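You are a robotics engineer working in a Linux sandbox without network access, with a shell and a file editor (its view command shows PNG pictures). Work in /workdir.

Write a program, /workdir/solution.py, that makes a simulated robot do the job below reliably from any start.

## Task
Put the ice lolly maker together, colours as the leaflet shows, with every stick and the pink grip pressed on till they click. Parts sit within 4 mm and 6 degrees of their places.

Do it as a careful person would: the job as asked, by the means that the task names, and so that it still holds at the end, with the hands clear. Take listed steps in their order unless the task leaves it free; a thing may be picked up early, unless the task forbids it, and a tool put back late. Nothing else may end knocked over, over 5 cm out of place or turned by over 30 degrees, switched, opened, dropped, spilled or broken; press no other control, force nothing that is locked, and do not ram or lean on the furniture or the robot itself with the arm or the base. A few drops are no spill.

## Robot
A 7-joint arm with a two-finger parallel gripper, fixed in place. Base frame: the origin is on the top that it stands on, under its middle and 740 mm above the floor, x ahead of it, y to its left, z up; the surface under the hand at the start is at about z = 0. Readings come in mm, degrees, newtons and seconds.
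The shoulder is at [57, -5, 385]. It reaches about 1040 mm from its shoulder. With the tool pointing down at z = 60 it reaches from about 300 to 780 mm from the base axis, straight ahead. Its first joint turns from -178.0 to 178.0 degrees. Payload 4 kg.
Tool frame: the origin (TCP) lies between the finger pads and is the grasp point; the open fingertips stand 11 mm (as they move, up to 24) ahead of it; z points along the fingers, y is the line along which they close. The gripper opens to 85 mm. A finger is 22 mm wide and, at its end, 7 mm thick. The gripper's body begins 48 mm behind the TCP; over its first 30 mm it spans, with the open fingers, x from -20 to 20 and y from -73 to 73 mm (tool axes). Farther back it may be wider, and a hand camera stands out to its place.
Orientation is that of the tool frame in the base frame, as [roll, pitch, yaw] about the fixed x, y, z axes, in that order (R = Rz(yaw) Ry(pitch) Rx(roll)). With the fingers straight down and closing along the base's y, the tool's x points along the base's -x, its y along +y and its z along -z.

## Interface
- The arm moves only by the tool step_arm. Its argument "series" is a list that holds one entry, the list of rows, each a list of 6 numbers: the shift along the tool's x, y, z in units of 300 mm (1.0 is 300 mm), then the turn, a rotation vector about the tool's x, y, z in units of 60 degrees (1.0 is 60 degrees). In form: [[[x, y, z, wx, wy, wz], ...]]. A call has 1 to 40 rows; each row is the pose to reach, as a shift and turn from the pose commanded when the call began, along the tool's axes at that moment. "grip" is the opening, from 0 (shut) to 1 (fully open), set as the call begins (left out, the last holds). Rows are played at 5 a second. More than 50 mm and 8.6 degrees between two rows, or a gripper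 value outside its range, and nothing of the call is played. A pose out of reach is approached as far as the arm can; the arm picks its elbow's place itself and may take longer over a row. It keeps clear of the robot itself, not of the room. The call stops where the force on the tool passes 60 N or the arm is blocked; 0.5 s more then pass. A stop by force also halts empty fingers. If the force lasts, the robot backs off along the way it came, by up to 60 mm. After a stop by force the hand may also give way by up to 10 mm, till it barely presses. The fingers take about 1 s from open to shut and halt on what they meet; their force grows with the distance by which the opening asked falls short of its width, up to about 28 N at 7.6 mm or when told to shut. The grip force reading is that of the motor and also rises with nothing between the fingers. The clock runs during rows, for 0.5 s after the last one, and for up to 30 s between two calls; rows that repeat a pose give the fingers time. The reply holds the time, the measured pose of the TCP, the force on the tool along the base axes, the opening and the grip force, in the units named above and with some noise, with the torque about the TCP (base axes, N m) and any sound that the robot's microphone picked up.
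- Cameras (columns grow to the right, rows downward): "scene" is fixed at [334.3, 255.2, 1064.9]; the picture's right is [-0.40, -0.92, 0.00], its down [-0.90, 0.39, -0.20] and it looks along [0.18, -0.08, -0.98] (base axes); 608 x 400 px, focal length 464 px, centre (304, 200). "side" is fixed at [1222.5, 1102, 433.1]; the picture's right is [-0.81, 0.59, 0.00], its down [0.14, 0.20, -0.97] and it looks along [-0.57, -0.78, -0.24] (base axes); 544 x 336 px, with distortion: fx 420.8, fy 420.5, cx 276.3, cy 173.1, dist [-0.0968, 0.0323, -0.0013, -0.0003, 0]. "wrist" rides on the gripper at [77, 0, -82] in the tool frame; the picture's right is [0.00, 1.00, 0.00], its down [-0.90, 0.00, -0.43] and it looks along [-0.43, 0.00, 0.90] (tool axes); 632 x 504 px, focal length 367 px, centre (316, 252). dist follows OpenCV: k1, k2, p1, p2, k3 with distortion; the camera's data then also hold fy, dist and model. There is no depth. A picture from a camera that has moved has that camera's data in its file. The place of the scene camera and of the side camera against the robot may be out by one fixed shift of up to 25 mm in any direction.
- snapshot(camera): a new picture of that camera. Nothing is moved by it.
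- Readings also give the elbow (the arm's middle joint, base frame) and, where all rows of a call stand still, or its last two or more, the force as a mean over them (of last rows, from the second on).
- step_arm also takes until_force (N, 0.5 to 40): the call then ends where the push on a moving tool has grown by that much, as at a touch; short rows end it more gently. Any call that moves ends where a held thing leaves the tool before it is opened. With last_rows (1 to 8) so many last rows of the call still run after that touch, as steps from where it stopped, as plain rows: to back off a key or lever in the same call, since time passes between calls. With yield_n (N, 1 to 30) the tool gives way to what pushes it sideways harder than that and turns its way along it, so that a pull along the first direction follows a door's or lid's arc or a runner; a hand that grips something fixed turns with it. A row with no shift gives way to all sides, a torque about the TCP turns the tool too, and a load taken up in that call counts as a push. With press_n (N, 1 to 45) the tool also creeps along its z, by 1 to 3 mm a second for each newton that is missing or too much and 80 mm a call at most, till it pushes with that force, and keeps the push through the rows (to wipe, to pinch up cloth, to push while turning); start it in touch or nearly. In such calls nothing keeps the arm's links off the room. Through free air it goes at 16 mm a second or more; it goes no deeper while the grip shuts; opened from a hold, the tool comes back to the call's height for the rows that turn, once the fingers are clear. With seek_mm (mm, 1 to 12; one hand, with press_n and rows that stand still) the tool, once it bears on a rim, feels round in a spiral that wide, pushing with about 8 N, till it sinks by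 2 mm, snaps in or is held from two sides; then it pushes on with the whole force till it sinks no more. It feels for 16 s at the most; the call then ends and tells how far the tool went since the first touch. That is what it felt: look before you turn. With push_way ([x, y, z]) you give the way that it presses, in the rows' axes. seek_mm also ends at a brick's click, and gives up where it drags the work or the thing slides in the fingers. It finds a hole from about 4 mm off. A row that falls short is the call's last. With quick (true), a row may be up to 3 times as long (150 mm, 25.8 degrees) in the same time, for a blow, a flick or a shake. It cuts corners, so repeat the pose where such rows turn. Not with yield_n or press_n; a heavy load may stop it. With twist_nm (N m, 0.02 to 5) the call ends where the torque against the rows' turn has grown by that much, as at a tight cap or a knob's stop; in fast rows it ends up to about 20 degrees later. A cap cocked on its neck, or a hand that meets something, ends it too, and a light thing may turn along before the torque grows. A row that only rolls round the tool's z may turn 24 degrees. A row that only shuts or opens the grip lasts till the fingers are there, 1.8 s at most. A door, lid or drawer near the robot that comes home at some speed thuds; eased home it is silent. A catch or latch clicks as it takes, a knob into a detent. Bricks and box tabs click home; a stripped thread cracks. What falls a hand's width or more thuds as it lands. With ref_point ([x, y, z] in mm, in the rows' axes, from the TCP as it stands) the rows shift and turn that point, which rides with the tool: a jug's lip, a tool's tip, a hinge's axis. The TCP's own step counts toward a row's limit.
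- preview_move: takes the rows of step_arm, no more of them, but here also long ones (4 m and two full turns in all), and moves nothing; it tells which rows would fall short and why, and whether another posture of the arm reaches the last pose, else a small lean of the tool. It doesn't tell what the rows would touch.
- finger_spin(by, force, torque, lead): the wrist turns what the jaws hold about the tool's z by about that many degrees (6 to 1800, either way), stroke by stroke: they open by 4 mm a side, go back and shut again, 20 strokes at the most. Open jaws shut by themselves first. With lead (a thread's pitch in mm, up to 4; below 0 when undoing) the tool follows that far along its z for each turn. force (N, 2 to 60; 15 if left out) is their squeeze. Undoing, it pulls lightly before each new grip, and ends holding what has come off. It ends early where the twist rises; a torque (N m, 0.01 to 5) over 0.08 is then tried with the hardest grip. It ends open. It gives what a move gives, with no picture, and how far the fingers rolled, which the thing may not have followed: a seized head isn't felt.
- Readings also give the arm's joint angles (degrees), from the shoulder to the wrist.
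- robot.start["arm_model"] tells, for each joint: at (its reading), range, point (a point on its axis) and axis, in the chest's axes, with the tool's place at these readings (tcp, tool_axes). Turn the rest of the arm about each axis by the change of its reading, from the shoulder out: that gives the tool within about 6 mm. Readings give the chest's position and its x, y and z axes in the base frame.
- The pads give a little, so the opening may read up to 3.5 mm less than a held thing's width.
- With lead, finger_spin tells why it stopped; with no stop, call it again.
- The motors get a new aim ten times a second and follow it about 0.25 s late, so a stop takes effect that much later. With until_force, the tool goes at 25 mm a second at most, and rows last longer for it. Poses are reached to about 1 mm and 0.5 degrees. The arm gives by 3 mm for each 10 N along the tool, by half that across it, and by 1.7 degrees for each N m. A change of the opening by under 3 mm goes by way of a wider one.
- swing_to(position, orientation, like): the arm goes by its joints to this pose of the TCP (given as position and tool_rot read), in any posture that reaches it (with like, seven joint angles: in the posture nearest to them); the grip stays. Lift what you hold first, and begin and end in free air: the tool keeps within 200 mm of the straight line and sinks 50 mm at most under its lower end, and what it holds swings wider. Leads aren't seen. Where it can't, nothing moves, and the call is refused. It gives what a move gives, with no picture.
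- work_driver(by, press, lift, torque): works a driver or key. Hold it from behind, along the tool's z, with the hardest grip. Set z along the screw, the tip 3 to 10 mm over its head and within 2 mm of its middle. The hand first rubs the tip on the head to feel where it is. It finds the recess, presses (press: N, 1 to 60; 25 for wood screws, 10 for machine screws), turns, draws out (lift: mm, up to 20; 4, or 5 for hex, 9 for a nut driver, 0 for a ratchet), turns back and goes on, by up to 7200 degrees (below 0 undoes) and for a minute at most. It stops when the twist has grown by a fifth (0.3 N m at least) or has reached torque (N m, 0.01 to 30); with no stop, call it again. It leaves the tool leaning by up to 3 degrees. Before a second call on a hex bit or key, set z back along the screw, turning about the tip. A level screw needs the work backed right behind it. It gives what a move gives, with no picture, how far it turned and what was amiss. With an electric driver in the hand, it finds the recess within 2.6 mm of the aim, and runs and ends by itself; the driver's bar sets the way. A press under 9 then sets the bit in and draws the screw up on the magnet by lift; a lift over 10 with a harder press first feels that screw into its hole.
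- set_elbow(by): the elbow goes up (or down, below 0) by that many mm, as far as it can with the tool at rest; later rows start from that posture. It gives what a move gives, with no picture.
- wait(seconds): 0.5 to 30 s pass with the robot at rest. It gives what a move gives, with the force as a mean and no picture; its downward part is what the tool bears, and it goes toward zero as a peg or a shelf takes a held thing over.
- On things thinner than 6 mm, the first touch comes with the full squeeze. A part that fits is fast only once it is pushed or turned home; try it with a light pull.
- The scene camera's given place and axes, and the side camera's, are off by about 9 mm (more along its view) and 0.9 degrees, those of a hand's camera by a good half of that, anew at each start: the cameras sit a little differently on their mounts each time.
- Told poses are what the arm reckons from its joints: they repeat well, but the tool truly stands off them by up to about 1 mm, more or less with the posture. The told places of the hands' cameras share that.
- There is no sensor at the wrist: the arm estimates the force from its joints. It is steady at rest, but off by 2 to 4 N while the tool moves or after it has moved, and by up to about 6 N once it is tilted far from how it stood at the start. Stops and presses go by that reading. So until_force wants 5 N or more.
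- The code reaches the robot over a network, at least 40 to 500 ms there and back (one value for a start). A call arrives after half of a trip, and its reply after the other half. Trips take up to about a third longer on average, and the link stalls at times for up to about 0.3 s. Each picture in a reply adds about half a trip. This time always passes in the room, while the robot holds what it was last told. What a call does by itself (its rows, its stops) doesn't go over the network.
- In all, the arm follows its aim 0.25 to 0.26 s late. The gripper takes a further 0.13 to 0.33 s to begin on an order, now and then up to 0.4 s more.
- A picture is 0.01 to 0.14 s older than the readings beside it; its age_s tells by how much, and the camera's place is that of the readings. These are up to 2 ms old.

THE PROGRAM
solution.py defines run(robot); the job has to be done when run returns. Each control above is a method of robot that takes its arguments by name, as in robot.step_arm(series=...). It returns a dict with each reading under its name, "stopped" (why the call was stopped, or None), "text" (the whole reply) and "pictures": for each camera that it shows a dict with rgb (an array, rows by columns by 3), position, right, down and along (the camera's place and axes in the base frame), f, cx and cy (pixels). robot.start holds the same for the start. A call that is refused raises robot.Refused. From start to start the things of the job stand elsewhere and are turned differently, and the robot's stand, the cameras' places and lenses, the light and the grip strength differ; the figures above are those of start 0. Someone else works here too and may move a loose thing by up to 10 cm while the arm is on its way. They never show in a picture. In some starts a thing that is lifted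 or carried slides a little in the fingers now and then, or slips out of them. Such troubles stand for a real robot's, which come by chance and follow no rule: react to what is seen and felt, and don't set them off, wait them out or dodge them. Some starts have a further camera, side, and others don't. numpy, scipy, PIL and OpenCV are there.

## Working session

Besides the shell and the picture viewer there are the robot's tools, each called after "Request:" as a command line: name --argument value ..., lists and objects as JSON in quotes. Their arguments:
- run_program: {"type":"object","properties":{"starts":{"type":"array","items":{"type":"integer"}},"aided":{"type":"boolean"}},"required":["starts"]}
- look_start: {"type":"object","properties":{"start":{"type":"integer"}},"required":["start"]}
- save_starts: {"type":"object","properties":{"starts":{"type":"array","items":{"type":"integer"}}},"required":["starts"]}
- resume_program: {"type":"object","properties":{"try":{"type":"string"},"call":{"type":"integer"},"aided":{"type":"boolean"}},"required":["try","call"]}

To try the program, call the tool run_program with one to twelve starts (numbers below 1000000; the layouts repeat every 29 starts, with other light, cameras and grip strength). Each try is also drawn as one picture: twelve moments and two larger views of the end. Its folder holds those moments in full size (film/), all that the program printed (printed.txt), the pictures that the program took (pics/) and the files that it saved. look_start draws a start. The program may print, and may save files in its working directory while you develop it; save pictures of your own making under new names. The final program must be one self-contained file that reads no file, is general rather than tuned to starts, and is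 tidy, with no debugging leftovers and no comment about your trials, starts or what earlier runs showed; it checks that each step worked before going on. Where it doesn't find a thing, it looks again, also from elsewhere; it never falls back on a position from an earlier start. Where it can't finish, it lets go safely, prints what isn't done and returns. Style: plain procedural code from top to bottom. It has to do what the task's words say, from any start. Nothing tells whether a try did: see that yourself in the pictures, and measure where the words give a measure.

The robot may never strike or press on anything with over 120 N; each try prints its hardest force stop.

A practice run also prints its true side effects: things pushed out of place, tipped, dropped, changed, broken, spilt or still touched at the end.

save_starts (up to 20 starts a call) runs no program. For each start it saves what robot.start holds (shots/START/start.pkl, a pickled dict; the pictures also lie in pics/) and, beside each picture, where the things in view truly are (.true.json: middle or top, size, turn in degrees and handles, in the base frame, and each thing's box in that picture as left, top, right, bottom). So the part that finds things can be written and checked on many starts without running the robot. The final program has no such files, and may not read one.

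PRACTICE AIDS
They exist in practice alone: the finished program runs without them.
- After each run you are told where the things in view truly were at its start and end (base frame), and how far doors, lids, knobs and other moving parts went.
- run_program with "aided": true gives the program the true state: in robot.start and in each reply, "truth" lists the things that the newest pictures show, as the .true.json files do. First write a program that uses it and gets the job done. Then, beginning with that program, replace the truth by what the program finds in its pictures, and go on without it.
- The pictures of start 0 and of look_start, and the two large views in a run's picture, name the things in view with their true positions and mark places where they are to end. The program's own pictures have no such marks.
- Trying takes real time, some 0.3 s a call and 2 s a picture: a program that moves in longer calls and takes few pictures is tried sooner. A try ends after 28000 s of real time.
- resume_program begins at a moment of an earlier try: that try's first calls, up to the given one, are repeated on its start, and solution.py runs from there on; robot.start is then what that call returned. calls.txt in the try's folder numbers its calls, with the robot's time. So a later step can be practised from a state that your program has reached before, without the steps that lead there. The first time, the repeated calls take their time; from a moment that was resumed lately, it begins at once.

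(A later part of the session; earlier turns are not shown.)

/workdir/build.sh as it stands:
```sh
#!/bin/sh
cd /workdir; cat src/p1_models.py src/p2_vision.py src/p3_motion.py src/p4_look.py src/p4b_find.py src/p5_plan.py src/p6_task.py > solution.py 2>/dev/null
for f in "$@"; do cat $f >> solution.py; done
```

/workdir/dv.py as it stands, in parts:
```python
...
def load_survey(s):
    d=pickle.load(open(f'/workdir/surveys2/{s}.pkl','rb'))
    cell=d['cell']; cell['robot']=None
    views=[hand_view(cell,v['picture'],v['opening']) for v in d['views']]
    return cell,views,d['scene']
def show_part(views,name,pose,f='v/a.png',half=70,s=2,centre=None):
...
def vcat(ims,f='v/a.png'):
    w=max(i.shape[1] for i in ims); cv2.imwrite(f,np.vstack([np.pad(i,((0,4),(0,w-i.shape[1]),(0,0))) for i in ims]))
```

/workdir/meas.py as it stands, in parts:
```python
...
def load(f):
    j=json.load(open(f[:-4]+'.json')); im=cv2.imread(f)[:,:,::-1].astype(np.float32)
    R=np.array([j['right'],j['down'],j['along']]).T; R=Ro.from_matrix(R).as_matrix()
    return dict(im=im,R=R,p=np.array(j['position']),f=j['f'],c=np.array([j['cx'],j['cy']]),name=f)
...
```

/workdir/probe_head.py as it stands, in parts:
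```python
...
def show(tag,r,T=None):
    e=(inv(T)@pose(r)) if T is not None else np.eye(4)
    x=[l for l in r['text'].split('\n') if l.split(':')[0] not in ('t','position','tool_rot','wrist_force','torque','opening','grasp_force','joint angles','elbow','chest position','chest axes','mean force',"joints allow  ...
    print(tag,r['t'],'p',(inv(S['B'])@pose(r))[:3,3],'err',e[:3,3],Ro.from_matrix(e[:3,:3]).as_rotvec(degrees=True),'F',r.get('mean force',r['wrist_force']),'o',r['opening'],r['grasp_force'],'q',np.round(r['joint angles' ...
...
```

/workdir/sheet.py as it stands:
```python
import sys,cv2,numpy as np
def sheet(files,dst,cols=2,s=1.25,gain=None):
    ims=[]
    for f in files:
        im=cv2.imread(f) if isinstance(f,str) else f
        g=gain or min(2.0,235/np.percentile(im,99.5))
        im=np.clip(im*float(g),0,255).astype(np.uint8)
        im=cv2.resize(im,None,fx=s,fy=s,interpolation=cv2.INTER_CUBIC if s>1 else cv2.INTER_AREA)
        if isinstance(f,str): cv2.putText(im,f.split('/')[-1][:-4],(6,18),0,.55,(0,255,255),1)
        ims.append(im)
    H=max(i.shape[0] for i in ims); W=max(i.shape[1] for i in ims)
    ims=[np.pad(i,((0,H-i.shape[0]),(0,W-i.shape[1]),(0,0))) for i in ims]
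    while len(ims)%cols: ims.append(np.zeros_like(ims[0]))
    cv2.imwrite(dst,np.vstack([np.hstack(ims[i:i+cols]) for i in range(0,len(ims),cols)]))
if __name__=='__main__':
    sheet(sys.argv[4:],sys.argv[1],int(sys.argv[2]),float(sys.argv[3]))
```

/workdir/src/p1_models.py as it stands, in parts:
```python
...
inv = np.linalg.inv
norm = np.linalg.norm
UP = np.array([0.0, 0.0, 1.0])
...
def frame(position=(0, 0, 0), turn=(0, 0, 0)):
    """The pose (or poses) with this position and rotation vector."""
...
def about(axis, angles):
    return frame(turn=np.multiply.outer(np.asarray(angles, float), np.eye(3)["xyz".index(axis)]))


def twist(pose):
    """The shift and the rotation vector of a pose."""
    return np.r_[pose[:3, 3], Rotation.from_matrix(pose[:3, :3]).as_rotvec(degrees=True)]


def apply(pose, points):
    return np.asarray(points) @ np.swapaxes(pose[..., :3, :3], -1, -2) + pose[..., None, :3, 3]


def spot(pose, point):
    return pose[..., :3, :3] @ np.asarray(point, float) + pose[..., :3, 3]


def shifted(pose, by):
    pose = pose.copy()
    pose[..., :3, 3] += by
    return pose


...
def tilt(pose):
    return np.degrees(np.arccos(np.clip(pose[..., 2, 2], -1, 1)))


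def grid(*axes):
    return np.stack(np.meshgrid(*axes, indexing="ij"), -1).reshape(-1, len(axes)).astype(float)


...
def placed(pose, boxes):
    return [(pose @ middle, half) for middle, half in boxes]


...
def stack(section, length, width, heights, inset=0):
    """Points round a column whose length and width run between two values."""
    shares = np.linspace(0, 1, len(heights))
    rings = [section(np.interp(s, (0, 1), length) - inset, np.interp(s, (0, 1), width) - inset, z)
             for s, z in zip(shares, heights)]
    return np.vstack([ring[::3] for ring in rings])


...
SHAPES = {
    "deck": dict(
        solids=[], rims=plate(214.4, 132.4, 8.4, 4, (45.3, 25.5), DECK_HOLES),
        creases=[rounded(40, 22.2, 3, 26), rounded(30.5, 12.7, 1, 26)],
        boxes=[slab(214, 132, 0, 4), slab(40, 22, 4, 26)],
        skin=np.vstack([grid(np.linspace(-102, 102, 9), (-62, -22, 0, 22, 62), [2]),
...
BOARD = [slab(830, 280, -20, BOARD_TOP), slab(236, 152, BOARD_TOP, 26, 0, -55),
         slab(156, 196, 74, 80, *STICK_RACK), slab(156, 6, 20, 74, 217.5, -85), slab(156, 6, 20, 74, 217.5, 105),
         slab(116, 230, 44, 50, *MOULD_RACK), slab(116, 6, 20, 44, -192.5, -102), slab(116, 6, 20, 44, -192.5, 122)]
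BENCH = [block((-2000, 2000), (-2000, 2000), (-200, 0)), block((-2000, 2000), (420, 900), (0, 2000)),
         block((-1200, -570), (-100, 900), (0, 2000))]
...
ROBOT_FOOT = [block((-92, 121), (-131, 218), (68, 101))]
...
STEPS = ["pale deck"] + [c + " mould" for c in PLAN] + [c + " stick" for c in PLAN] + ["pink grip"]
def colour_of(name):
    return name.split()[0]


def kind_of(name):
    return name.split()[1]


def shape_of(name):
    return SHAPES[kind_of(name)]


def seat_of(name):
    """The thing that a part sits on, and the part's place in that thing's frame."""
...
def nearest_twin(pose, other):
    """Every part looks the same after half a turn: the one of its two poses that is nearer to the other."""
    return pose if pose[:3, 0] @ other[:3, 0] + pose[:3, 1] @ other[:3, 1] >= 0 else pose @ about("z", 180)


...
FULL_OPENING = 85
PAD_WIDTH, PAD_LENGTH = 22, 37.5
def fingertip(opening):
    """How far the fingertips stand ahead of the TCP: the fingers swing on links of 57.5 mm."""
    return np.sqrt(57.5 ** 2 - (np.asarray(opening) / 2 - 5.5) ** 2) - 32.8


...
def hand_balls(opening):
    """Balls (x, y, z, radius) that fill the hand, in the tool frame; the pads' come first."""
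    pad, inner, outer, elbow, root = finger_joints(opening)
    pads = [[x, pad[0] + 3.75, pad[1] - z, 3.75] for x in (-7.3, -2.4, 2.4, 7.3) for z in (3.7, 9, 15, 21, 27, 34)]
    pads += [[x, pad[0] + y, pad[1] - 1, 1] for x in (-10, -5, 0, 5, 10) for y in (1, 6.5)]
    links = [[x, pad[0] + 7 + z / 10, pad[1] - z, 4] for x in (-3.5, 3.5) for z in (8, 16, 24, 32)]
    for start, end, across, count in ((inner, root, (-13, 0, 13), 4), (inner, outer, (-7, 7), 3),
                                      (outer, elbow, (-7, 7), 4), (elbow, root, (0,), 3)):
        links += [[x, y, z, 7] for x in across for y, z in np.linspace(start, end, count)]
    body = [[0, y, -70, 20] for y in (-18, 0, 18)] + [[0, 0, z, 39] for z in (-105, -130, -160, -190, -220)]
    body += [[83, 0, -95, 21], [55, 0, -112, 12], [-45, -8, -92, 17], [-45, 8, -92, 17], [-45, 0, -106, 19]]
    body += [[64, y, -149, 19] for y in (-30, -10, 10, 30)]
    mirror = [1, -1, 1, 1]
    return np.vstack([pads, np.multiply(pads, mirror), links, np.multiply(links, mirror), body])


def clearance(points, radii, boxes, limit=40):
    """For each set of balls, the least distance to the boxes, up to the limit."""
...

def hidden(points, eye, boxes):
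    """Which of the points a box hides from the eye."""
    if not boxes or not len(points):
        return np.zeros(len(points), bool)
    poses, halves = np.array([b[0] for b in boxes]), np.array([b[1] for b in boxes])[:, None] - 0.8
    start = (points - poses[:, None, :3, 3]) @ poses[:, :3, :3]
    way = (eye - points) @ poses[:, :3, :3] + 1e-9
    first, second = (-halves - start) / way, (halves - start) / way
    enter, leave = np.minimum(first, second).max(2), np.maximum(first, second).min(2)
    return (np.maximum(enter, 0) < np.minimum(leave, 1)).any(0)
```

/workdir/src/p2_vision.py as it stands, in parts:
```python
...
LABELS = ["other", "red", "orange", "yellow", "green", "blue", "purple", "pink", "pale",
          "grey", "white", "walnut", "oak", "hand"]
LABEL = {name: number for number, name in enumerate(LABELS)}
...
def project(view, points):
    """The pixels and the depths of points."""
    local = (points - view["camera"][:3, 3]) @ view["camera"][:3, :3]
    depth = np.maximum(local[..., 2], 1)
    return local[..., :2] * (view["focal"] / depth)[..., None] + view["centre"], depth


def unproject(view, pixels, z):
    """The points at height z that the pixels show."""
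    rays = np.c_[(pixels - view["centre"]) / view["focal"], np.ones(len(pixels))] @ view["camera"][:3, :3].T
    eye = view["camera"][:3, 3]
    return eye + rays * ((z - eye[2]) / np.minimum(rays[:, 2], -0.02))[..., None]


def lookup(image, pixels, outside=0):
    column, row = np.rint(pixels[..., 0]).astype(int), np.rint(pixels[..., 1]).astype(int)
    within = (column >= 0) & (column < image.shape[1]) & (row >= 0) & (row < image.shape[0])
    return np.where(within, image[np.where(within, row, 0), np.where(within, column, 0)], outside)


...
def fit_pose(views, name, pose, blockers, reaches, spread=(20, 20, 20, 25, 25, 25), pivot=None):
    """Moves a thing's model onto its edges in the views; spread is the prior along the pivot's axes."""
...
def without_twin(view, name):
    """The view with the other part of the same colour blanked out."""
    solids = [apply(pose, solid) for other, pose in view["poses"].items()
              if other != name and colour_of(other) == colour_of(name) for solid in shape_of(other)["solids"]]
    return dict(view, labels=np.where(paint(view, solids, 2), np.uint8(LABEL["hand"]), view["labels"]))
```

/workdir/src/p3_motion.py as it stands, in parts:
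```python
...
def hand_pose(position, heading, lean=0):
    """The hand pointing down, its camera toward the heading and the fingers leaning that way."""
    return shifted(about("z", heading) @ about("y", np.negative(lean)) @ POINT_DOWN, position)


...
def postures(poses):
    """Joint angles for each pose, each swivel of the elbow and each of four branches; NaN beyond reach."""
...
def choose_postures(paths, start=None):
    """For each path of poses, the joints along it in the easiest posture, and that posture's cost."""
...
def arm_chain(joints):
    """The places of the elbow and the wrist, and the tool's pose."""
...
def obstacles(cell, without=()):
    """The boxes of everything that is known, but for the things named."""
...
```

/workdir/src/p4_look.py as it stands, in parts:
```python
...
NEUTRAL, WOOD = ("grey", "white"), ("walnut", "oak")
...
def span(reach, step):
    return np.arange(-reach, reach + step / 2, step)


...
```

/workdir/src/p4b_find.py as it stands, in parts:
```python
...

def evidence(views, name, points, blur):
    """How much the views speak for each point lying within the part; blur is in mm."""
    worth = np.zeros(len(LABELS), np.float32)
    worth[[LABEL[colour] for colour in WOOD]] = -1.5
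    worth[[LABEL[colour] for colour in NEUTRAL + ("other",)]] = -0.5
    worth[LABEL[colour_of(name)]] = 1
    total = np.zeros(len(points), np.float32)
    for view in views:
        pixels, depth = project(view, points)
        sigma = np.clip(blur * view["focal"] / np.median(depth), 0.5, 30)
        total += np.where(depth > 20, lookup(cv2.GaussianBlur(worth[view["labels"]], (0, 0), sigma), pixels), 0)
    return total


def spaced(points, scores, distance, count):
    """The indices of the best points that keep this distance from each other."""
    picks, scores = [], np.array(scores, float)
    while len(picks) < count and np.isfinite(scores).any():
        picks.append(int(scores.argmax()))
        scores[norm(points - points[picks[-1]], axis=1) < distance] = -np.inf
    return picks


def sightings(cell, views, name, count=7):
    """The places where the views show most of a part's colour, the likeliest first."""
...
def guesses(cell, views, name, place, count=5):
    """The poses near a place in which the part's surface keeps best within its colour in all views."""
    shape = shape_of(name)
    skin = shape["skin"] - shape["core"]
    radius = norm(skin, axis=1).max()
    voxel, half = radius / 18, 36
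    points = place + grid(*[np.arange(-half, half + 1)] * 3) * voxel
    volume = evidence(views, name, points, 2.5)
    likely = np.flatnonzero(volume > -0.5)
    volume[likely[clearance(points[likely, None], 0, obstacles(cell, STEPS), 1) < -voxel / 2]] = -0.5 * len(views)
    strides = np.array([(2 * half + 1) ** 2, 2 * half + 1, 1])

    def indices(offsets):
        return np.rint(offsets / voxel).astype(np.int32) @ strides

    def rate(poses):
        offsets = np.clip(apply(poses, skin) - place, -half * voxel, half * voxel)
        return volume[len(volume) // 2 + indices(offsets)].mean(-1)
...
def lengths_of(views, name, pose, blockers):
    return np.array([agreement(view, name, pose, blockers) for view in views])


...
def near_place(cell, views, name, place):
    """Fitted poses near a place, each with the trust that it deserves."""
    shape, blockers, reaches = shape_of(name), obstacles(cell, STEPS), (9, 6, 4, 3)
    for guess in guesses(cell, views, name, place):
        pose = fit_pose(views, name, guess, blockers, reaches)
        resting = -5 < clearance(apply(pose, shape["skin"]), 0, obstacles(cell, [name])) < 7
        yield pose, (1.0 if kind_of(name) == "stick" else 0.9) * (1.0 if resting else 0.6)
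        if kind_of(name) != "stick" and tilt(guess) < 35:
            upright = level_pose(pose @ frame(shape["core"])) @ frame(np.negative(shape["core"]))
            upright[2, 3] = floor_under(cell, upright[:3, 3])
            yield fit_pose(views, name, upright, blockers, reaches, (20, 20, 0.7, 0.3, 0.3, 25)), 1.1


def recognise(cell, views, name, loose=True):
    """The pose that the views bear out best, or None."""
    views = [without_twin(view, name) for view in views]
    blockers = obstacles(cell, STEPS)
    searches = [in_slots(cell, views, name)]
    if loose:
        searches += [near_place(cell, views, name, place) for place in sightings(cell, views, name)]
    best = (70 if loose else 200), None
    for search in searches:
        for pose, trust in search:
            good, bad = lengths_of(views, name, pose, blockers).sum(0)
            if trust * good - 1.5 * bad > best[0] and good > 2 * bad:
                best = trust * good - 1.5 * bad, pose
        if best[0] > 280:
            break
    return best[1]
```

```bash
cd /workdir && export OMP_NUM_THREADS=1; python - <<'EOF'
from dv import *
ims=[]
for s,name in ((13,'orange mould'),(3,'orange stick'),(0,'pink grip'),(20,'orange stick')):
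    cell,views,scene=load_survey(s); P=pickle.load(open(f'surveys2/{s}_poses.pkl','rb')); G=pickle.load(open(f'surveys2/{s}_gt.pkl','rb'))
    B=obstacles(cell,STEPS)
    print(s,name,'gt',lengths_of(views,name,G[name],B).round().T.tolist(), tilt(G[name]))
    pose=P.get(name,G[name])
    print('  diff',twist(inv(G[name])@nearest_twin(pose,G[name])))
    for k in range(3):
        pose=fit_pose(views,name,pose,B,(9,6,4,3)); print('  again',twist(inv(G[name])@nearest_twin(pose,G[name])),lengths_of(views,name,pose,B).sum(0))
    print('  sightings',[norm(p-spot(G[name],shape_of(name)['core'])).round() for p in sightings(cell,views,name)])
    ims.append(show_part(views,name,P.get(name,G[name]),None,60,1.6))
vcat(ims)
EOF
```

```text
13 orange mould gt [[0.0, 210.0, 235.0, 243.0, 0.0, 0.0], [0.0, 0.0, 0.0, 5.0, 0.0, 0.0]] 0.0366142242745729
  diff [  0.4   -0.55  -0.12  -0.01  -0.08 -27.72]
  again [ 0.65 -0.65  1.   -0.78 -0.36  0.56] [687.48   5.27]
  again [ 0.66 -0.66  1.01 -0.79 -0.37  0.57] [687.46   5.27]
  again [ 0.66 -0.66  1.   -0.78 -0.37  0.56] [687.48   5.27]
  sightings [np.float64(407.0), np.float64(368.0), np.float64(34.0), np.float64(7.0), np.float64(46.0), np.float64(75.0), np.float64(485.0)]
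3 orange stick gt [[0.0, 0.0, 0.0, 0.0, 171.0, 232.0], [0.0, 0.0, 0.0, 0.0, 28.0, 9.0]] 132.92711046424023
  diff [ 0.14 -0.28  0.42 15.82  6.58  0.02]
  again [ 0.09 -0.3   0.24  0.    0.05  0.12] [407.59  33.05]
  again [ 0.07 -0.27  0.15 -0.04  0.02  0.4 ] [401.8   38.75]
  again [ 0.07 -0.26  0.15 -0.    0.05  0.33] [407.5   33.04]
  sightings [np.float64(662.0), np.float64(675.0), np.float64(26.0), np.float64(27.0), np.float64(80.0), np.float64(387.0), np.float64(641.0)]
0 pink grip gt [[71.0, 0.0, 0.0, 0.0, 96.0, 236.0], [14.0, 0.0, 0.0, 0.0, 0.0, 0.0]] 0.023938832360027144
  diff [ -0.53 -14.37  11.43 -75.68  -0.76  -3.78]
  again [ -0.35 -14.41  11.31 -75.3   -0.73  -3.25] [361.    62.06]
  again [  0.13 -14.34  11.38 -75.66   0.06  -0.67] [358.07  60.49]
  again [ -0.6  -14.42  11.42 -75.41  -0.63  -3.57] [352.59  68.97]
  sightings [np.float64(8.0), np.float64(470.0), np.float64(396.0), np.float64(34.0), np.float64(71.0), np.float64(39.0), np.float64(435.0)]
20 orange stick gt [[193.0, 0.0, 9.0, 114.0, 20.0, 42.0], [0.0, 0.0, 0.0, 10.0, 21.0, 28.0]] 67.11795840058753
  diff [ 0.  0.  0.  0. -0. -0.]
  again [-0.03 -0.12 -0.1   0.2  -0.26  0.19] [383.55  54.41]
  again [-0.03 -0.11 -0.07  0.18 -0.22  0.26] [378.72  59.2 ]
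  again [-0.08 -0.1  -0.09  0.23 -0.24  0.07] [383.59  54.41]
  sightings [np.float64(379.0), np.float64(379.0), np.float64(20.0), np.float64(401.0), np.float64(332.0), np.float64(363.0), np.float64(382.0)]
```

View /workdir/v/a.png

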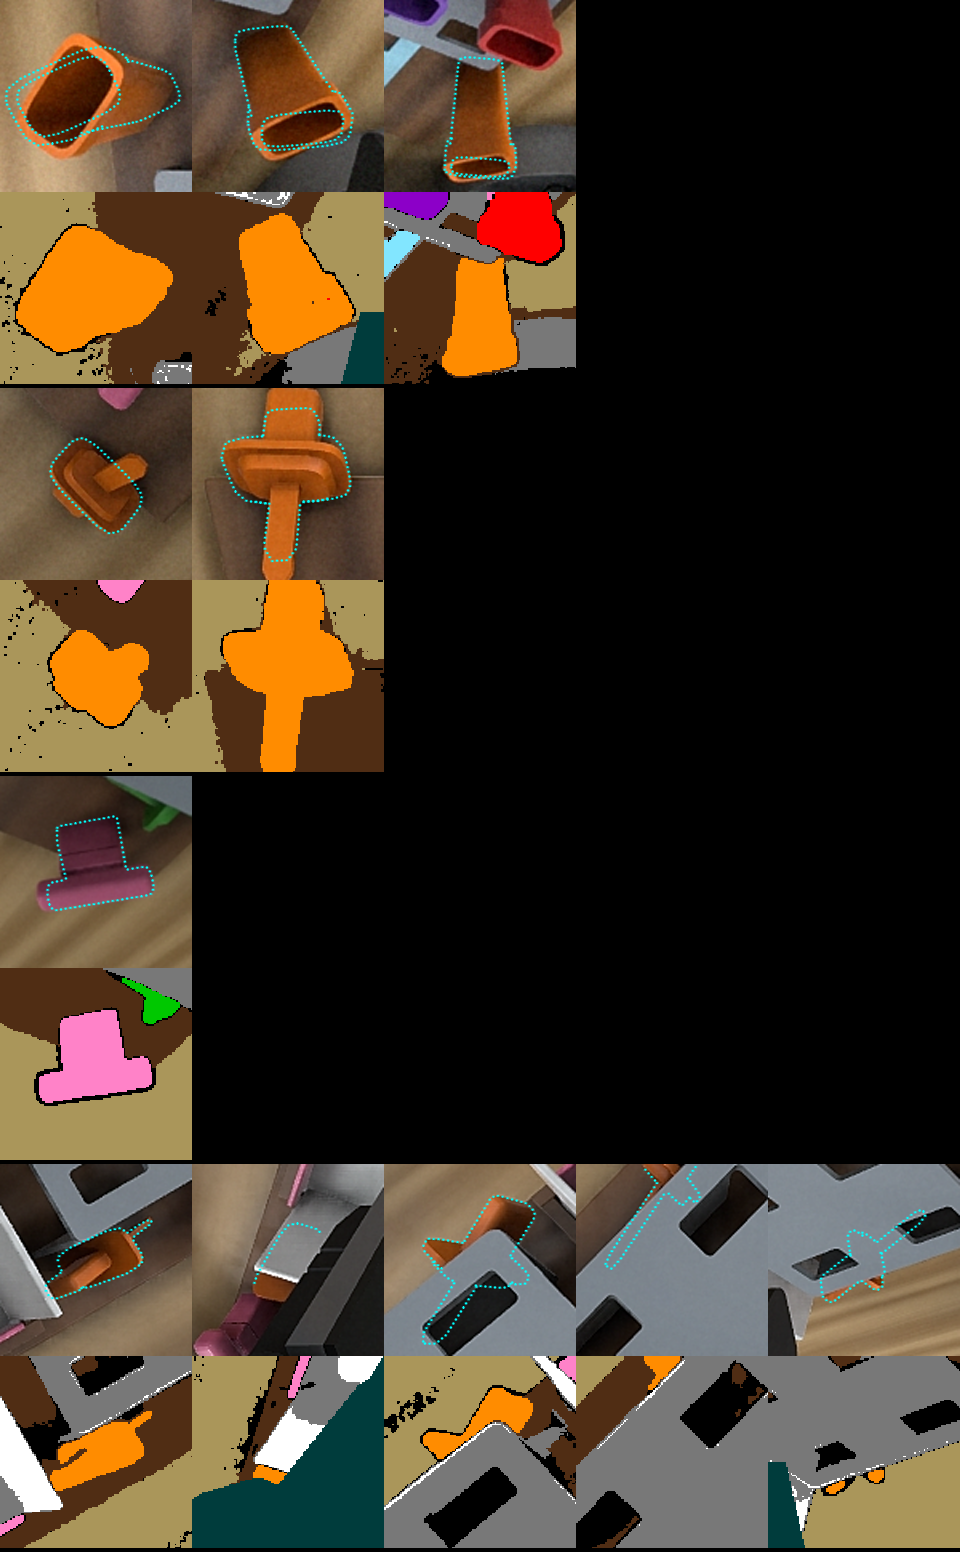

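```bash
cd /workdir && python - <<'EOF'
p='src/p1_models.py'; s=open(p).read()
a=s.index('def hidden(')
s=s[:a]+'''def first_hit(eye, rays, boxes):
    """How many times its length each ray runs from the eye before it meets a box."""
    if not boxes or not len(rays):
        return np.full(len(rays), np.inf)
    poses, halves = np.array([b[0] for b in boxes]), np.array([b[1] for b in boxes])[:, None] - 0.8
    start = (eye - poses[:, None, :3, 3]) @ poses[:, :3, :3]
    way = rays @ poses[:, :3, :3] + 1e-9
    first, second = (-halves - start) / way, (halves - start) / way
    enter, leave = np.minimum(first, second).max(2), np.maximum(first, second).min(2)
    return np.where((enter < leave) & (leave > 0), enter, np.inf).min(0)


def hidden(points, eye, boxes):
    return first_hit(eye, points - eye, boxes) < 1
'''
open(p,'w').write(s)

p='src/p2_vision.py'; s=open(p).read()
s=s.replace('''def unproject(view, pixels, z):
    """The points at height z that the pixels show."""
    rays = np.c_[(pixels - view["centre"]) / view["focal"], np.ones(len(pixels))] @ view["camera"][:3, :3].T
    eye = view["camera"][:3, 3]
''','''def rays_of(view, pixels):
    return np.c_[(pixels - view["centre"]) / view["focal"], np.ones(len(pixels))] @ view["camera"][:3, :3].T


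def unproject(view, pixels, z):
    """The points at height z that the pixels show."""
    rays, eye = rays_of(view, pixels), view["camera"][:3, 3]
''')
open(p,'w').write(s)

p='src/p4b_find.py'; s=open(p).read()
a=s.index('def evidence('); b=s.index('def spaced(')
s=s[:a]+'''def furniture_depths(cell, view):
    """The depth of the fixed things at every fourth pixel."""
    if "depths" not in view:
        rows, columns = (np.arange(0, size + 2, 4) for size in view["labels"].shape)
        rays = rays_of(view, grid(rows, columns)[:, ::-1])
        view["depths"] = first_hit(view["camera"][:3, 3], rays, obstacles(cell, STEPS)).reshape(len(rows), -1)
    return view["depths"]


def evidence(cell, views, name, points, blur):
    """How much the views speak for each point lying within the part; blur is in mm."""
    worth = np.zeros(len(LABELS), np.float32)
    worth[[LABEL[colour] for colour in WOOD + NEUTRAL]] = -1.5
    worth[LABEL["other"]] = -0.5
    worth[LABEL[colour_of(name)]] = 1
    total = np.zeros(len(points), np.float32)
    for view in views:
        pixels, depth = project(view, points)
        sigma = np.clip(blur * view["focal"] / np.median(depth), 0.5, 30)
        in_sight = (depth > 20) & (depth < lookup(furniture_depths(cell, view), pixels / 4) + 3)
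        total += in_sight * lookup(cv2.GaussianBlur(worth[view["labels"]], (0, 0), sigma), pixels)
    return total


'''+s[b:]
s=s.replace('evidence(views, name','evidence(cell, views, name')
s=s.replace('obstacles(cell, STEPS), (9, 6, 4, 3)','obstacles(cell, STEPS), (11, 9, 7, 6, 5, 4, 3)')
s=s.replace('''if kind_of(name) != "stick" and tilt(guess) < 35:''','''if kind_of(name) != "stick":''')
s=s.replace('''    views = [without_twin(view, name) for view in views]
    blockers''','''    for view in views:
        furniture_depths(cell, view)
    views = [without_twin(view, name) for view in views]
    blockers''')
s=s.replace('''    volume[likely[clearance(points[likely, None], 0, obstacles(cell, STEPS), 1) < -voxel / 2]] = -0.5 * len(views)''','''    volume[likely[clearance(points[likely, None], 0, obstacles(cell, STEPS), 1) < -voxel / 2]] = -2''')
open(p,'w').write(s)
EOF
./build.sh; export OMP_NUM_THREADS=1 OPENBLAS_NUM_THREADS=1; time python t_rec.py | cut -c1-150 | awk '/^[0-9]/{s=$1; next} {print s, $0}'
```

```text
17    blue stick: err 1.4 tilt 111 (1) good [  0   0   0  46 212   0] bad [0 0 0 0 0 0]
28    green stick: err 3.0 tilt 133 (0) good [  0   0   0   0   0 157] bad [ 0  0  0  0  0 10]
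real	1m31.286s
user	2m49.883s
sys	0m7.923s
```

```bash
cd /workdir && python - <<'EOF'
p='src/p1_models.py'; s=open(p).read()
s=s.replace('''body = [[0, y, -70, 20] for y in (-18, 0, 18)] + [[0, 0, z, 39] for z in (-105, -130, -160, -190, -220)]''','''body = [[0, y, -70, 20] for y in (-18, 0, 18)] + [[0, 0, z, 39] for z in (-105, -130, -160, -190, -220)]
    body += [[0, 0, -255, 48], [0, 0, -305, 65]]''')
open(p,'w').write(s)
EOF
cat > src/p5_plan.py <<'EOF'


# ---------------------------------------------------------------- choosing grasps

# For each way to hold a part: the hand's heading in the part's frame, the width, the half breadth and the
# heights of the faces that are held, the heights aimed at, and a cost.
HOLDS = {
    "deck": [(90, 40, 8, (5, 25), (14,), 0), (0, 22.2, 17, (5, 25), (14,), 0)],
    "mould": [(0, 27.7, 14, (68, 80), (74,), 0), (90, 50.1, 5, (68, 80), (74,), 0.5),
              (90, 41.5, 4, (30, 60), (45,), 5), (0, 22.7, 10, (30, 60), (45,), 5)],
    "stick": [(0, 12, 7, (6, 39), (15, 21, 27), 0), (90, 24.3, 1, (6, 39), (15, 21, 27), 0.3),
              (90, 52, 6, (0, 4), (2,), 4), (90, 12.4, 0.5, (-48, -8), (-22, -38), 8),
              (0, 2, 6, (-48, -8), (-22, -38), 8)],
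    "grip": [(0, 22, 17, (2, 41), (24, 32), 0), (0, 18.2, 30, (44, 52), (48,), 0.5),
             (90, 72, 4, (44, 52), (48,), 2), (90, 40, 8, (2, 36), (14,), 3)],
}
ENTRY = {"deck": 62, "mould": 78, "stick": 66, "grip": 36}
STANDOFF, RELEASE_GAP = 70, 8
GRASPS = {}


def grasp_set(hands, widths, costs):
    """Hand poses in a part's frame with their widths and costs."""
    return dict(hand=np.array(hands), width=np.array(widths, float), cost=np.array(costs, float))


def chosen(table, index):
    return {key: column[index] for key, column in table.items()}


def hand_room(grasps, pose, gap, offsets, boxes):
    """The least clearance of each grasp's hand, opened by the gap, along offsets from the part's pose."""
    rooms = np.zeros(len(grasps["width"]))
    offsets = np.broadcast_to(offsets, (len(rooms),) + np.shape(offsets)[-2:])
    for width in np.unique(grasps["width"]):
        same = grasps["width"] == width
        balls = hand_balls(min(width + gap, FULL_OPENING))
        points = apply(pose @ grasps["hand"][same], balls[:, :3])[:, None] + offsets[same][:, :, None]
        rooms[same] = clearance(points, balls[:, 3], boxes, 10).min(1)
    return rooms


def grasps_of(name):
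    """All the grasps in which the pads cover enough of a part and the hand keeps clear of it."""
    if kind_of(name) not in GRASPS:
        found = []
        for heading, width, half, heights, aims, cost in HOLDS[kind_of(name)]:
            most = 50 if kind_of(name) == "deck" else 128
            choices = grid((heading, heading + 180), span(most, 8), aims, (-2, 0.5, 3, 6, 10, 14))
            hands = hand_pose(np.outer(choices[:, 2], UP), choices[:, 0], choices[:, 1])
            hands = hands @ frame(np.outer(choices[:, 3] - fingertip(width), UP))
            face = apply(about("z", heading), grid(np.linspace(-half, half, 9), [0], np.linspace(*heights, 25)))
            x, _, z = np.moveaxis(apply(inv(hands), face), -1, 0)
            covered = (abs(x) < PAD_WIDTH / 2) & (z < fingertip(width)) & (z > fingertip(width) - PAD_LENGTH)
            weights = covered / np.maximum(covered.sum(1, keepdims=True), 1)
            extent = np.sqrt(np.maximum(weights @ np.square(face).sum(1) - np.square(weights @ face).sum(1), 0))
            costs = cost + 8 * np.square(np.maximum(1 - extent / 7, 0)) + np.square(choices[:, 1] / 60)
            costs += 3 * np.maximum(1 - covered.mean(1) / 0.6, 0) + norm((weights @ face)[:, :2], axis=1) / 4
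            grasps = grasp_set(hands, np.full(len(hands), width), costs)
            clear = hand_room(grasps, np.eye(4), 3, [[0, 0, 0]], shape_of(name)["boxes"]) > 1.2
            found.append(chosen(grasps, clear & (extent > 2.5)))
        GRASPS[kind_of(name)] = {key: np.concatenate([grasps[key] for grasps in found]) for key in found[0]}
    return GRASPS[kind_of(name)]


def path_cost(cell, name, grasps, pose, gap, offsets, margin):
    """A cost for how near each grasp's hand comes to other things along the offsets; infinite if too near."""
    offsets = np.broadcast_to(offsets, (len(grasps["width"]),) + np.shape(offsets)[-2:])
    floors = placed(cell["board"], [BOARD[0], BENCH[0]])
    others = [box for box in obstacles(cell, [name]) if not any(np.allclose(box[0], low[0]) for low in floors)]
    cost = np.zeros(len(offsets))
    for steps in (slice(0, 1), slice(1, None)):
        for boxes, least, ample in ((floors, 1.5, 3), (others, margin, 9)):
            open_ = np.flatnonzero(np.isfinite(cost))
            if len(open_) and offsets[:, steps].size:
                room = hand_room(chosen(grasps, open_), pose, gap, offsets[open_, steps], boxes)
                near = np.where(room < least, np.inf, 4 * np.square(np.maximum(1 - room / ample, 0)))
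                cost[open_] = np.maximum(cost[open_], near)
    return cost


def arm_cost(cell, paths, cost):
    """Adds the cost of the easiest posture along each path of hand poses; also gives the joints."""
    joints, cost = np.zeros(paths.shape[:2] + (7,)), cost.copy()
    open_ = np.flatnonzero(np.isfinite(cost))
    if len(open_):
        joints[open_], extra = choose_postures(paths[open_])
        elbow, wrist, _ = arm_chain(joints[open_])
        links = np.linspace(elbow, wrist, 5, axis=2)
        room = clearance(links, 55, obstacles(cell)[len(ROBOT_FOOT) - 1:]).min(1)
        cost[open_] += np.where(room > 10, extra, np.inf)
    return cost, joints


def ways_out(cell, name, pose):
    """Paths of offsets along which a part can be taken from where it lies, the simplest first."""
    if tilt(pose) < 8:
        return [np.outer(np.linspace(0, ENTRY[kind_of(name)] + 10, 7), UP)]
    skin, boxes = apply(pose, shape_of(name)["skin"]), obstacles(cell, [name])
    least = min(clearance(skin, 0, boxes), 1.5) - 1
    slides = [spot(about("z", angle), (length, 0, 0)) + 4 * UP
              for length in (12, 28, 48, 75) for angle in range(0, 360, 30)]
    found = []
    for slide in [0 * UP] + slides:
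        path = np.vstack([np.linspace(0 * UP, slide, 16), np.linspace(slide, slide + 70 * UP, 16)[1:]])
        if clearance(skin + path[:, None], 0, boxes).min() > least:
            found.append(path[::5])
    return found[:6]


def taking(cell, name, pose, grasps, margin):
    """For each grasp, the best way to take the part from this pose: a table with a cost column."""
    count = len(grasps["width"])
    hands = pose @ grasps["hand"]
    plans = dict(grasps, cost=np.full(count, np.inf), gap=np.zeros(count), way_in=np.zeros((count, 3)),
                 way_out=np.zeros((count, 7, 3)))
    own = placed(pose, shape_of(name)["boxes"])
    shut = grasps["cost"] + path_cost(cell, name, grasps, pose, 0, [[0, 0, 0]], margin)
    for gap, upright, extra in ((18, False, 0), (18, True, 0.5), (9, False, 1.5), (9, True, 2)):
        open_ = np.flatnonzero(shut + extra < plans["cost"])
        way = np.tile(UP, (len(open_), 1)) if upright else -hands[open_, :3, 2]
        offsets = way[:, None] * np.array([0, 8, 18, 30, 48, STANDOFF])[:, None]
        cost = shut[open_] + extra + path_cost(cell, name, chosen(grasps, open_), pose, gap, offsets, margin)
        cost[hand_room(chosen(grasps, open_), pose, gap, offsets, own) < 1] = np.inf
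        better = cost < plans["cost"][open_]
        plans["cost"][open_[better]], plans["gap"][open_[better]] = cost[better], gap
        plans["way_in"][open_[better]] = offsets[better, -1]
    leaving = np.full(count, np.inf)
    for rank, path in enumerate(ways_out(cell, name, pose)):
        open_ = np.flatnonzero(np.isfinite(plans["cost"]) & (leaving > 1 + rank))
        cost = rank + path_cost(cell, name, chosen(grasps, open_), pose, 0, path[1:], margin) / 2
        better = cost < leaving[open_]
        leaving[open_[better]], plans["way_out"][open_[better]] = cost[better], path
    offsets = np.stack([plans["way_in"], 0 * plans["way_in"], plans["way_out"][:, 3], plans["way_out"][:, -1]], 1)
    paths = shifted(np.repeat(hands[:, None], 4, 1), offsets)
    plans["cost"], joints = arm_cost(cell, paths, plans["cost"] + leaving)
    return dict(plans, joints=joints[:, 0])


def putting(cell, name, goal, grasps, margin):
    """For each grasp, the best way to bring the part down onto the goal or its twin: a table with a cost column."""
    count = len(grasps["width"])
    plans = dict(cost=np.full(count, np.inf), goal=np.zeros((count, 4, 4)), joints=np.zeros((count, 7)))
    offsets = np.outer(np.linspace(0, ENTRY[kind_of(name)], 5), UP)
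    for twin in (goal, goal @ about("z", 180)):
        cost = path_cost(cell, name, grasps, twin, RELEASE_GAP, offsets, margin)
        paths = shifted(np.repeat((twin @ grasps["hand"])[:, None], 2, 1), offsets[[-1, 0]])
        cost, joints = arm_cost(cell, paths, cost + np.where(np.isfinite(grasps["cost"]), 0, np.inf))
        better = cost < plans["cost"]
        plans["cost"][better], plans["goal"][better], plans["joints"][better] = cost[better], twin, joints[better, 0]
    return plans


def fit_for_seat(cell, name, margin):
    """The grasps with which a part can be put in its place, with that cost added."""
    base, seat = seat_of(name)
    grasps = grasps_of(name)
    grasps = chosen(grasps, np.isin(grasps["width"], [hold[1] for hold in HOLDS[kind_of(name)] if hold[5] < 3]))
    goal = shifted(cell["poses"][base] @ seat, (2 if kind_of(name) == "mould" else 0) * UP)
    cost = grasps["cost"] + putting(cell, name, goal, grasps, margin)["cost"]
    return chosen(dict(grasps, cost=cost), np.isfinite(cost))


def best_of(plans):
    """The cheapest row of a table, or None."""
    return chosen(plans, plans["cost"].argmin()) if np.isfinite(plans["cost"]).any() else None
EOF
./build.sh; cat > t_plan.py <<'EOF'
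from dv import *
import time
def describe(pl,pose):
    H=pl['hand']; T=pose@H
    lean=np.degrees(np.arccos(-H[2,2]))*np.sign(H[2,0]+1e-9)
    return f"w{pl['width']:.0f} lean {lean:4.0f} world {180-tilt(T):3.0f} gap {pl['gap']:.0f} cost {pl['cost']:.1f} slide {norm(pl['way_out'][3,:2]):.0f} J {pl['joints'].round().astype(int).tolist()}"
def run(s):
    cell,views,scene=load_survey(s); cell['poses'].update(pickle.load(open(f'surveys2/{s}_poses.pkl','rb')))
    out=[]; t=time.time()
    for name in STEPS:
        pose=cell['poses'][name]
        G=fit_for_seat(cell,name,2)
        pl=best_of(taking(cell,name,pose,G,2)) if len(G['cost']) else None
        if pl is None or pl['cost']>12 or VERBOSE:
            anyp=best_of(taking(cell,name,pose,grasps_of(name),2))
            leans=np.degrees(np.arccos(-G['hand'][:,2,2]))
            out.append(f"{s:2d} {name:13s} tilt {tilt(pose):3.0f} seat {len(G['cost']):4d} max {leans.max(initial=0):3.0f} | "+(describe(pl,pose) if pl else 'NO DIRECT; any: '+(describe(anyp,pose) if anyp else 'NONE')))
        base,seat=seat_of(name); cell['poses'][name]=cell['poses'][base]@seat
    return '\n'.join(out+[f'{s} {time.time()-t:.1f}s'])
VERBOSE=len(sys.argv)==2
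if __name__=='__main__':
    from multiprocessing import Pool
    for k in HOLDS: print(k,len(grasps_of('x '+k)['cost']))
    with Pool(2) as p:
        for r in p.imap(run,[int(a) for a in sys.argv[1:]] or range(29)): print(r.rstrip(),flush=True)
EOF
export OMP_NUM_THREADS=1 OPENBLAS_NUM_THREADS=1; python t_plan.py 1
```

```text
deck 164
mould 792
stick 2062
grip 1442
 1 pale deck     tilt   0 seat  164 max  50 | w40 lean   22 world  22 gap 18 cost 1.6 slide 0 J [-77, 71, 0, 40, -14, 51, 38]
 1 red mould     tilt   0 seat  112 max  40 | w28 lean    0 world   0 gap 18 cost 0.6 slide 0 J [-69, 55, 0, 59, 0, 66, -66]
 1 orange mould  tilt   0 seat   30 max  24 | w28 lean    0 world   0 gap 18 cost 3.8 slide 0 J [-85, 60, 0, 47, 0, 72, -28]
 1 yellow mould  tilt   0 seat   76 max  48 | w28 lean    0 world   0 gap 18 cost 0.6 slide 0 J [-81, 72, 0, 22, 0, 87, -53]
 1 green mould   tilt   0 seat  116 max  48 | w28 lean    8 world   8 gap 18 cost 1.5 slide 0 J [-69, 68, 0, 31, 8, 78, -67]
 1 blue mould    tilt   0 seat   30 max  24 | w28 lean  -16 world  16 gap 18 cost 5.5 slide 0 J [-71, 72, 0, 24, 15, 78, 114]
 1 purple mould  tilt   0 seat   76 max  48 | w28 lean    0 world   0 gap 18 cost 0.6 slide 0 J [-76, 61, 0, 47, 0, 72, -59]
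 1 red stick     tilt   1 seat  906 max  80 | w12 lean    0 world   1 gap 18 cost 0.0 slide 0 J [-111, 27, 0, 118, 0, 33, -114]
 1 orange stick  tilt 103 seat  920 max  80 | NO DIRECT; any: w24 lean  -80 world  23 gap 18 cost 2.1 slide 0 J [-85, 69, 0, 46, 16, 82, -135]
 1 yellow stick  tilt 103 seat 1028 max  80 | NO DIRECT; any: w12 lean  -88 world  15 gap 18 cost 16.0 slide 0 J [-54, 48, 59, 136, 93, -52, -35]
 1 green stick   tilt 103 seat 1052 max  96 | NO DIRECT; any: w24 lean -120 world  17 gap 18 cost 5.0 slide 0 J [-119, 38, 0, 129, 6, 31, 6]
 1 blue stick    tilt 102 seat 1164 max  96 | w24 lean  -96 world   6 gap 9 cost 7.2 slide 0 J [-82, 58, 0, 67, 7, 56, -108]
 1 purple stick  tilt  89 seat 1068 max  96 | NO DIRECT; any: w24 lean -104 world  15 gap 9 cost 6.9 slide 0 J [-102, 53, 0, 81, -12, 58, -41]
 1 pink grip     tilt   0 seat  700 max  80 | w22 lean    0 world   0 gap 18 cost 0.8 slide 0 J [-128, 38, 0, 117, 0, 25, 45]
1 15.4s
```

```bash
cd /workdir && cat > t_plan2.py <<'EOF'
from dv import *
def leans(G): return (np.degrees(np.arccos(-G['hand'][:,2,2]))*np.sign(G['hand'][:,2,0]+1e-9)).round()
def rng(G,w):
    m=(G['width']==w)&np.isfinite(G['cost']); L=leans(G)
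    return ' '.join(f'{int(l)}:{G["cost"][m&(L==l)].min():.0f}' for l in np.unique(L[m]) if abs(l)>=32)
for s in map(int,sys.argv[1:]):
    cell,views,scene=load_survey(s); cell['poses'].update(pickle.load(open(f'surveys2/{s}_poses.pkl','rb')))
    print(s,'base at',spot(inv(cell['board']),(0,0,0)))
    if s==int(sys.argv[1]):
        pose=frame((600,-500,14.5))@about('z',-130)@about('x',102); cell2=dict(cell,poses={})
        P=taking(cell2,'red stick',pose,grasps_of('red stick'),2); print('free',rng(P,24.3))
    for name in STEPS:
        if kind_of(name)=='stick':
            G=fit_for_seat(cell,name,2); print(name,'| w24',rng(G,24.3),'| w12',rng(G,12))
        base,seat=seat_of(name); cell['poses'][name]=cell['poses'][base]@seat
EOF
export OMP_NUM_THREADS=1 OPENBLAS_NUM_THREADS=1; python t_plan2.py 0 8 17
```

```text
0 base at [ 454.97 -288.94   -0.76]
free 
red stick | w24 -72:4 -64:3 -56:1 -48:1 -40:1 -32:1 32:1 40:1 48:1 56:1 64:3 72:4 80:6 | w12 -56:4 -48:1 -40:1 -32:1 32:1 40:1 48:1 56:1
orange stick | w24 -64:4 -56:1 -48:1 -40:1 -32:1 32:1 40:1 48:1 56:1 64:4 | w12 -64:2 -56:1 -48:1 -40:1 -32:0 32:1 40:1 48:1 56:1 64:2 72:2 80:5
yellow stick | w24 -72:4 -64:3 -56:1 -48:1 -40:1 -32:1 32:1 40:1 48:1 56:1 64:3 72:4 80:6 | w12 -48:3 -40:1 -32:0 32:1 40:1 48:1
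green stick | w24 -96:3 -88:3 -80:2 -72:2 -64:1 -56:1 -48:1 -40:1 -32:1 32:1 40:1 48:1 56:1 64:1 72:2 80:2 88:3 96:3 | w12 -56:8 -48:1 -40:0 -32:0 32:1 40:0 48:1 56:3
blue stick | w24 -96:3 -88:3 -80:2 -72:2 -64:1 -56:1 -48:1 -40:1 -32:1 32:1 40:1 48:1 56:1 64:1 72:2 80:2 88:3 96:3 | w12 -48:3 -40:0 -32:0 32:1 40:1 48:3
purple stick | w24 -96:3 -88:3 -80:2 -72:2 -64:1 -56:1 -48:1 -40:1 -32:1 32:1 40:1 48:1 56:1 64:1 72:2 80:2 88:3 96:3 | w12 -40:4 -32:0 32:1 40:1 48:1
8 base at [-344.88 -291.95   -0.72]
red stick | w24 -72:6 -64:2 -56:1 -48:1 -40:1 -32:1 32:1 40:1 48:1 56:1 64:2 72:6 80:6 | w12 -80:5 -72:3 -56:4 -48:1 -40:0 -32:0 32:1 40:1 48:1 56:1 72:3 80:2 88:3
orange stick | w24 -56:1 -48:1 -40:1 -32:1 32:1 40:1 48:1 56:1 | w12 -64:3 -56:1 -48:1 -40:0 -32:0 32:1 40:1 48:1 56:1 64:3
yellow stick | w24 -72:4 -64:3 -56:1 -48:1 -40:1 -32:1 32:1 40:1 48:1 56:1 64:3 72:4 80:6 | w12 -56:5 -48:1 -40:0 -32:0 32:1 40:1 48:1 56:5
green stick | w24 -96:3 -88:3 -80:2 -72:2 -64:2 -56:1 -48:1 -40:1 -32:1 32:1 40:1 48:1 56:1 64:2 72:2 80:2 88:3 96:3 | w12 -56:4 -48:1 -40:0 -32:0 32:1 40:1 48:1 56:1
blue stick | w24 -96:3 -88:3 -80:2 -72:2 -64:1 -56:1 -48:1 -40:1 -32:1 32:1 40:1 48:1 56:1 64:1 72:2 80:2 88:3 96:3 | w12 -64:2 -56:1 -48:1 -40:0 -32:0 32:1 40:1 48:1 56:2 64:3
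purple stick | w24 -96:3 -88:3 -80:2 -72:2 -64:1 -56:1 -48:1 -40:1 -32:1 32:1 40:1 48:1 56:1 64:1 72:2 80:2 88:3 96:3 | w12 -56:4 -48:1 -40:0 -32:0 32:1 40:1 48:2 56:4
17 base at [-145.91 -290.6     0.08]
red stick | w24 -64:1 -56:1 -48:1 -40:1 -32:1 32:1 40:1 48:2 56:2 64:3 | w12 -80:4 -72:1 -64:1 -56:1 -48:1 -40:0 -32:0 32:0 40:0 48:1 56:1 64:1 72:1 80:2 88:2 96:3
orange stick | w24 -64:3 -56:1 -48:1 -40:1 -32:1 32:1 40:1 48:1 56:2 64:3 | w12 -64:1 -56:1 -48:1 -40:0 -32:0 32:1 40:1 48:1 56:1 64:1 72:1 80:5
yellow stick | w24 -56:1 -48:1 -40:1 -32:1 32:1 40:1 48:1 56:2 80:7 | w12 -64:1 -56:1 -48:1 -40:0 -32:0 32:1 40:1 48:1 56:1 64:1 72:2 80:3
green stick | w24 -64:3 -56:1 -48:1 -40:1 -32:1 32:1 40:1 48:2 56:2 64:4 | w12 -72:2 -64:4 -56:4 -48:1 -40:0 -32:0 32:1 40:1 48:1 56:1 64:4 72:2
blue stick | w24 -56:3 -48:2 -40:1 -32:1 32:1 40:1 48:2 56:5 | w12 -64:1 -56:1 -48:1 -40:0 -32:0 32:1 40:1 48:1 56:1 64:2 72:2 80:6
purple stick | w24 -96:3 -88:3 -80:2 -72:2 -64:2 -56:1 -48:1 -40:1 -32:1 32:1 40:1 48:1 56:1 64:2 72:2 80:2 88:3 96:3 | w12 -64:1 -56:1 -48:1 -40:0 -32:0 32:1 40:1 48:1 56:1 64:2 72:2 80:3
```

```bash
cd /workdir && cat > t_plan3.py <<'EOF'
from dv import *
def leans(G): return (np.degrees(np.arccos(-G['hand'][:,2,2]))*np.sign(G['hand'][:,2,0]+1e-9)).round()
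def rng(G,w):
    m=(G['width']==w)&np.isfinite(G['cost']); L=leans(G)
    return ' '.join(f'{int(l)}:{G["cost"][m&(L==l)].min():.0f}' for l in np.unique(L[m]) if abs(l)>=32)
cell,views,scene=load_survey(0)
pose=cell['board']@frame((-100,-280,14.3))@about('z',90)@about('x',102); cell2=dict(cell,poses={})
G=grasps_of('red stick')
print('all',rng(G,24.3))
print('shut',rng(dict(G,cost=G['cost']+path_cost(cell2,'red stick',G,pose,0,[[0,0,0]],2)),24.3))
P=taking(cell2,'red stick',pose,G,2); print('free',rng(P,24.3))
print(min(apply(pose,so)[:,2].min() for so in SHAPES['stick']['solids']), [apply(pose,so)[:,2].min() for so in SHAPES['stick']['solids']])
L=leans(G)
for l in (-56,):
  for i in np.flatnonzero((L==l)&(G['width']==24.3)):
    H=G['hand'][i]; b=hand_balls(24.3); p=apply(pose@H,b[:,:3]); z=p[:,2]-b[:,3]; tip=spot(H,(0,0,fingertip(24.3)))
    if (pose@H)[2,2]<-.3: print(l,tip,G['cost'][i].round(1),z.min().round(1),b[z.argmin()])
EOF
export OMP_NUM_THREADS=1 OPENBLAS_NUM_THREADS=1; python t_plan3.py
```

```text
all -120:4 -112:4 -104:3 -96:3 -88:3 -80:2 -72:2 -64:1 -56:1 -48:1 -40:1 -32:1 32:1 40:1 48:1 56:1 64:1 72:2 80:2 88:3 96:3 104:3 112:4 120:4
shut -120:5 -112:4 -104:3 -96:3 -88:3 -80:2 -72:2 -64:4 -56:3 -48:3 -40:3 56:3 64:4 72:2 80:2 88:3 96:3 104:3 112:4 120:5
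free -120:5 -112:4 -104:3 -96:3 -88:4 -80:2 -72:2 -64:7 64:7 72:3 80:3 88:4 96:3 104:4 112:4 120:6
0.19052046822820223 [np.float64(0.19052046822820223), np.float64(1.2777203410037554), np.float64(4.298387730861078), np.float64(15.32431444731637)]
-56 [ 0.    1.66 16.12] 5.5 5.7 [-10.    18.65  23.31   1.  ]
-56 [-0.   -0.41 14.72] 3.4 4.0 [-10.    18.65  23.31   1.  ]
-56 [ 0.    1.66 22.12] 5.4 4.5 [-10.    18.65  23.31   1.  ]
-56 [-0.   -0.41 20.72] 3.4 2.7 [-10.    18.65  23.31   1.  ]
-56 [-0.   -2.49 19.32] 1.9 1.0 [-10.    18.65  23.31   1.  ]
-56 [-0.   -4.97 17.64] 1.2 -1.1 [-10.    18.65  23.31   1.  ]
-56 [-0.   -8.29 15.41] 1.2 -3.9 [-10.    18.65  23.31   1.  ]
-56 [ 0.    1.66 28.12] 5.8 3.2 [-10.    18.65  23.31   1.  ]
-56 [-0.   -0.41 26.72] 3.7 1.5 [-10.    18.65  23.31   1.  ]
-56 [-0.   -2.49 25.32] 2.0 -0.2 [-10.    18.65  23.31   1.  ]
-56 [-0.   -4.97 23.64] 1.2 -2.3 [-10.    18.65  23.31   1.  ]
-56 [-0.   -8.29 21.41] 1.2 -5.1 [-10.    18.65  23.31   1.  ]
-56 [ -0.   -11.61  19.17] 1.2 -7.9 [-10.    18.65  23.31   1.  ]
```

```bash
cd /workdir && cat >> t_plan3.py <<'EOF'
i=[i for i in np.flatnonzero((L==-56)&(G['width']==24.3)) if (pose@G['hand'][i])[2,2]<-.3][1]
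g=chosen(G,[i]); T=pose@g['hand'][0]
off=-T[:3,2]*np.array([0,8,18,30,48,70])[:,None]
print(path_cost(cell2,'red stick',g,pose,18,off,2),hand_room(g,pose,18,off,placed(pose,SHAPES['stick']['boxes'])))
paths=np.array([[shifted(T,off[-1]),T,shifted(T,35*UP),shifted(T,70*UP)]])
print(choose_postures(paths),arm_cost(cell2,paths,np.zeros(1))[0]); print(T)
print(postures(T[None])[0,4].round())
EOF
python t_plan3.py | tail -18
```

```text
-56 [-0.   -0.41 26.72] 3.7 1.5 [-10.    18.65  23.31   1.  ]
-56 [-0.   -2.49 25.32] 2.0 -0.2 [-10.    18.65  23.31   1.  ]
-56 [-0.   -4.97 23.64] 1.2 -2.3 [-10.    18.65  23.31   1.  ]
-56 [-0.   -8.29 21.41] 1.2 -5.1 [-10.    18.65  23.31   1.  ]
-56 [ -0.   -11.61  19.17] 1.2 -7.9 [-10.    18.65  23.31   1.  ]
[0.] [2.99]
(array([[[ 101.23,   99.03,   65.81,  147.44, -161.12,   89.62,   96.43],
        [ 100.95,  101.8 ,   62.1 ,  135.32, -165.29,   79.28,   93.82],
        [ 100.22,   97.58,   66.84,  138.06, -159.17,   80.82,   94.14],
        [  99.72,   92.95,   71.96,  140.12, -152.45,   81.6 ,   94.6 ]]]), array([inf])) [inf]
[[  0.49   0.71   0.51 376.56]
 [  0.49  -0.71   0.51 363.31]
 [  0.72  -0.    -0.69  28.39]
 [  0.     0.     0.     1.  ]]
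[[  52.   70.    0.  135.  174.   71.  177.]
 [  52.   70.    0.  135.   -6.  -71.   -3.]
 [-128.  -70. -180.  135.  174.   71.  177.]
 [-128.  -70. -180.  135.   -6.  -71.   -3.]]
```

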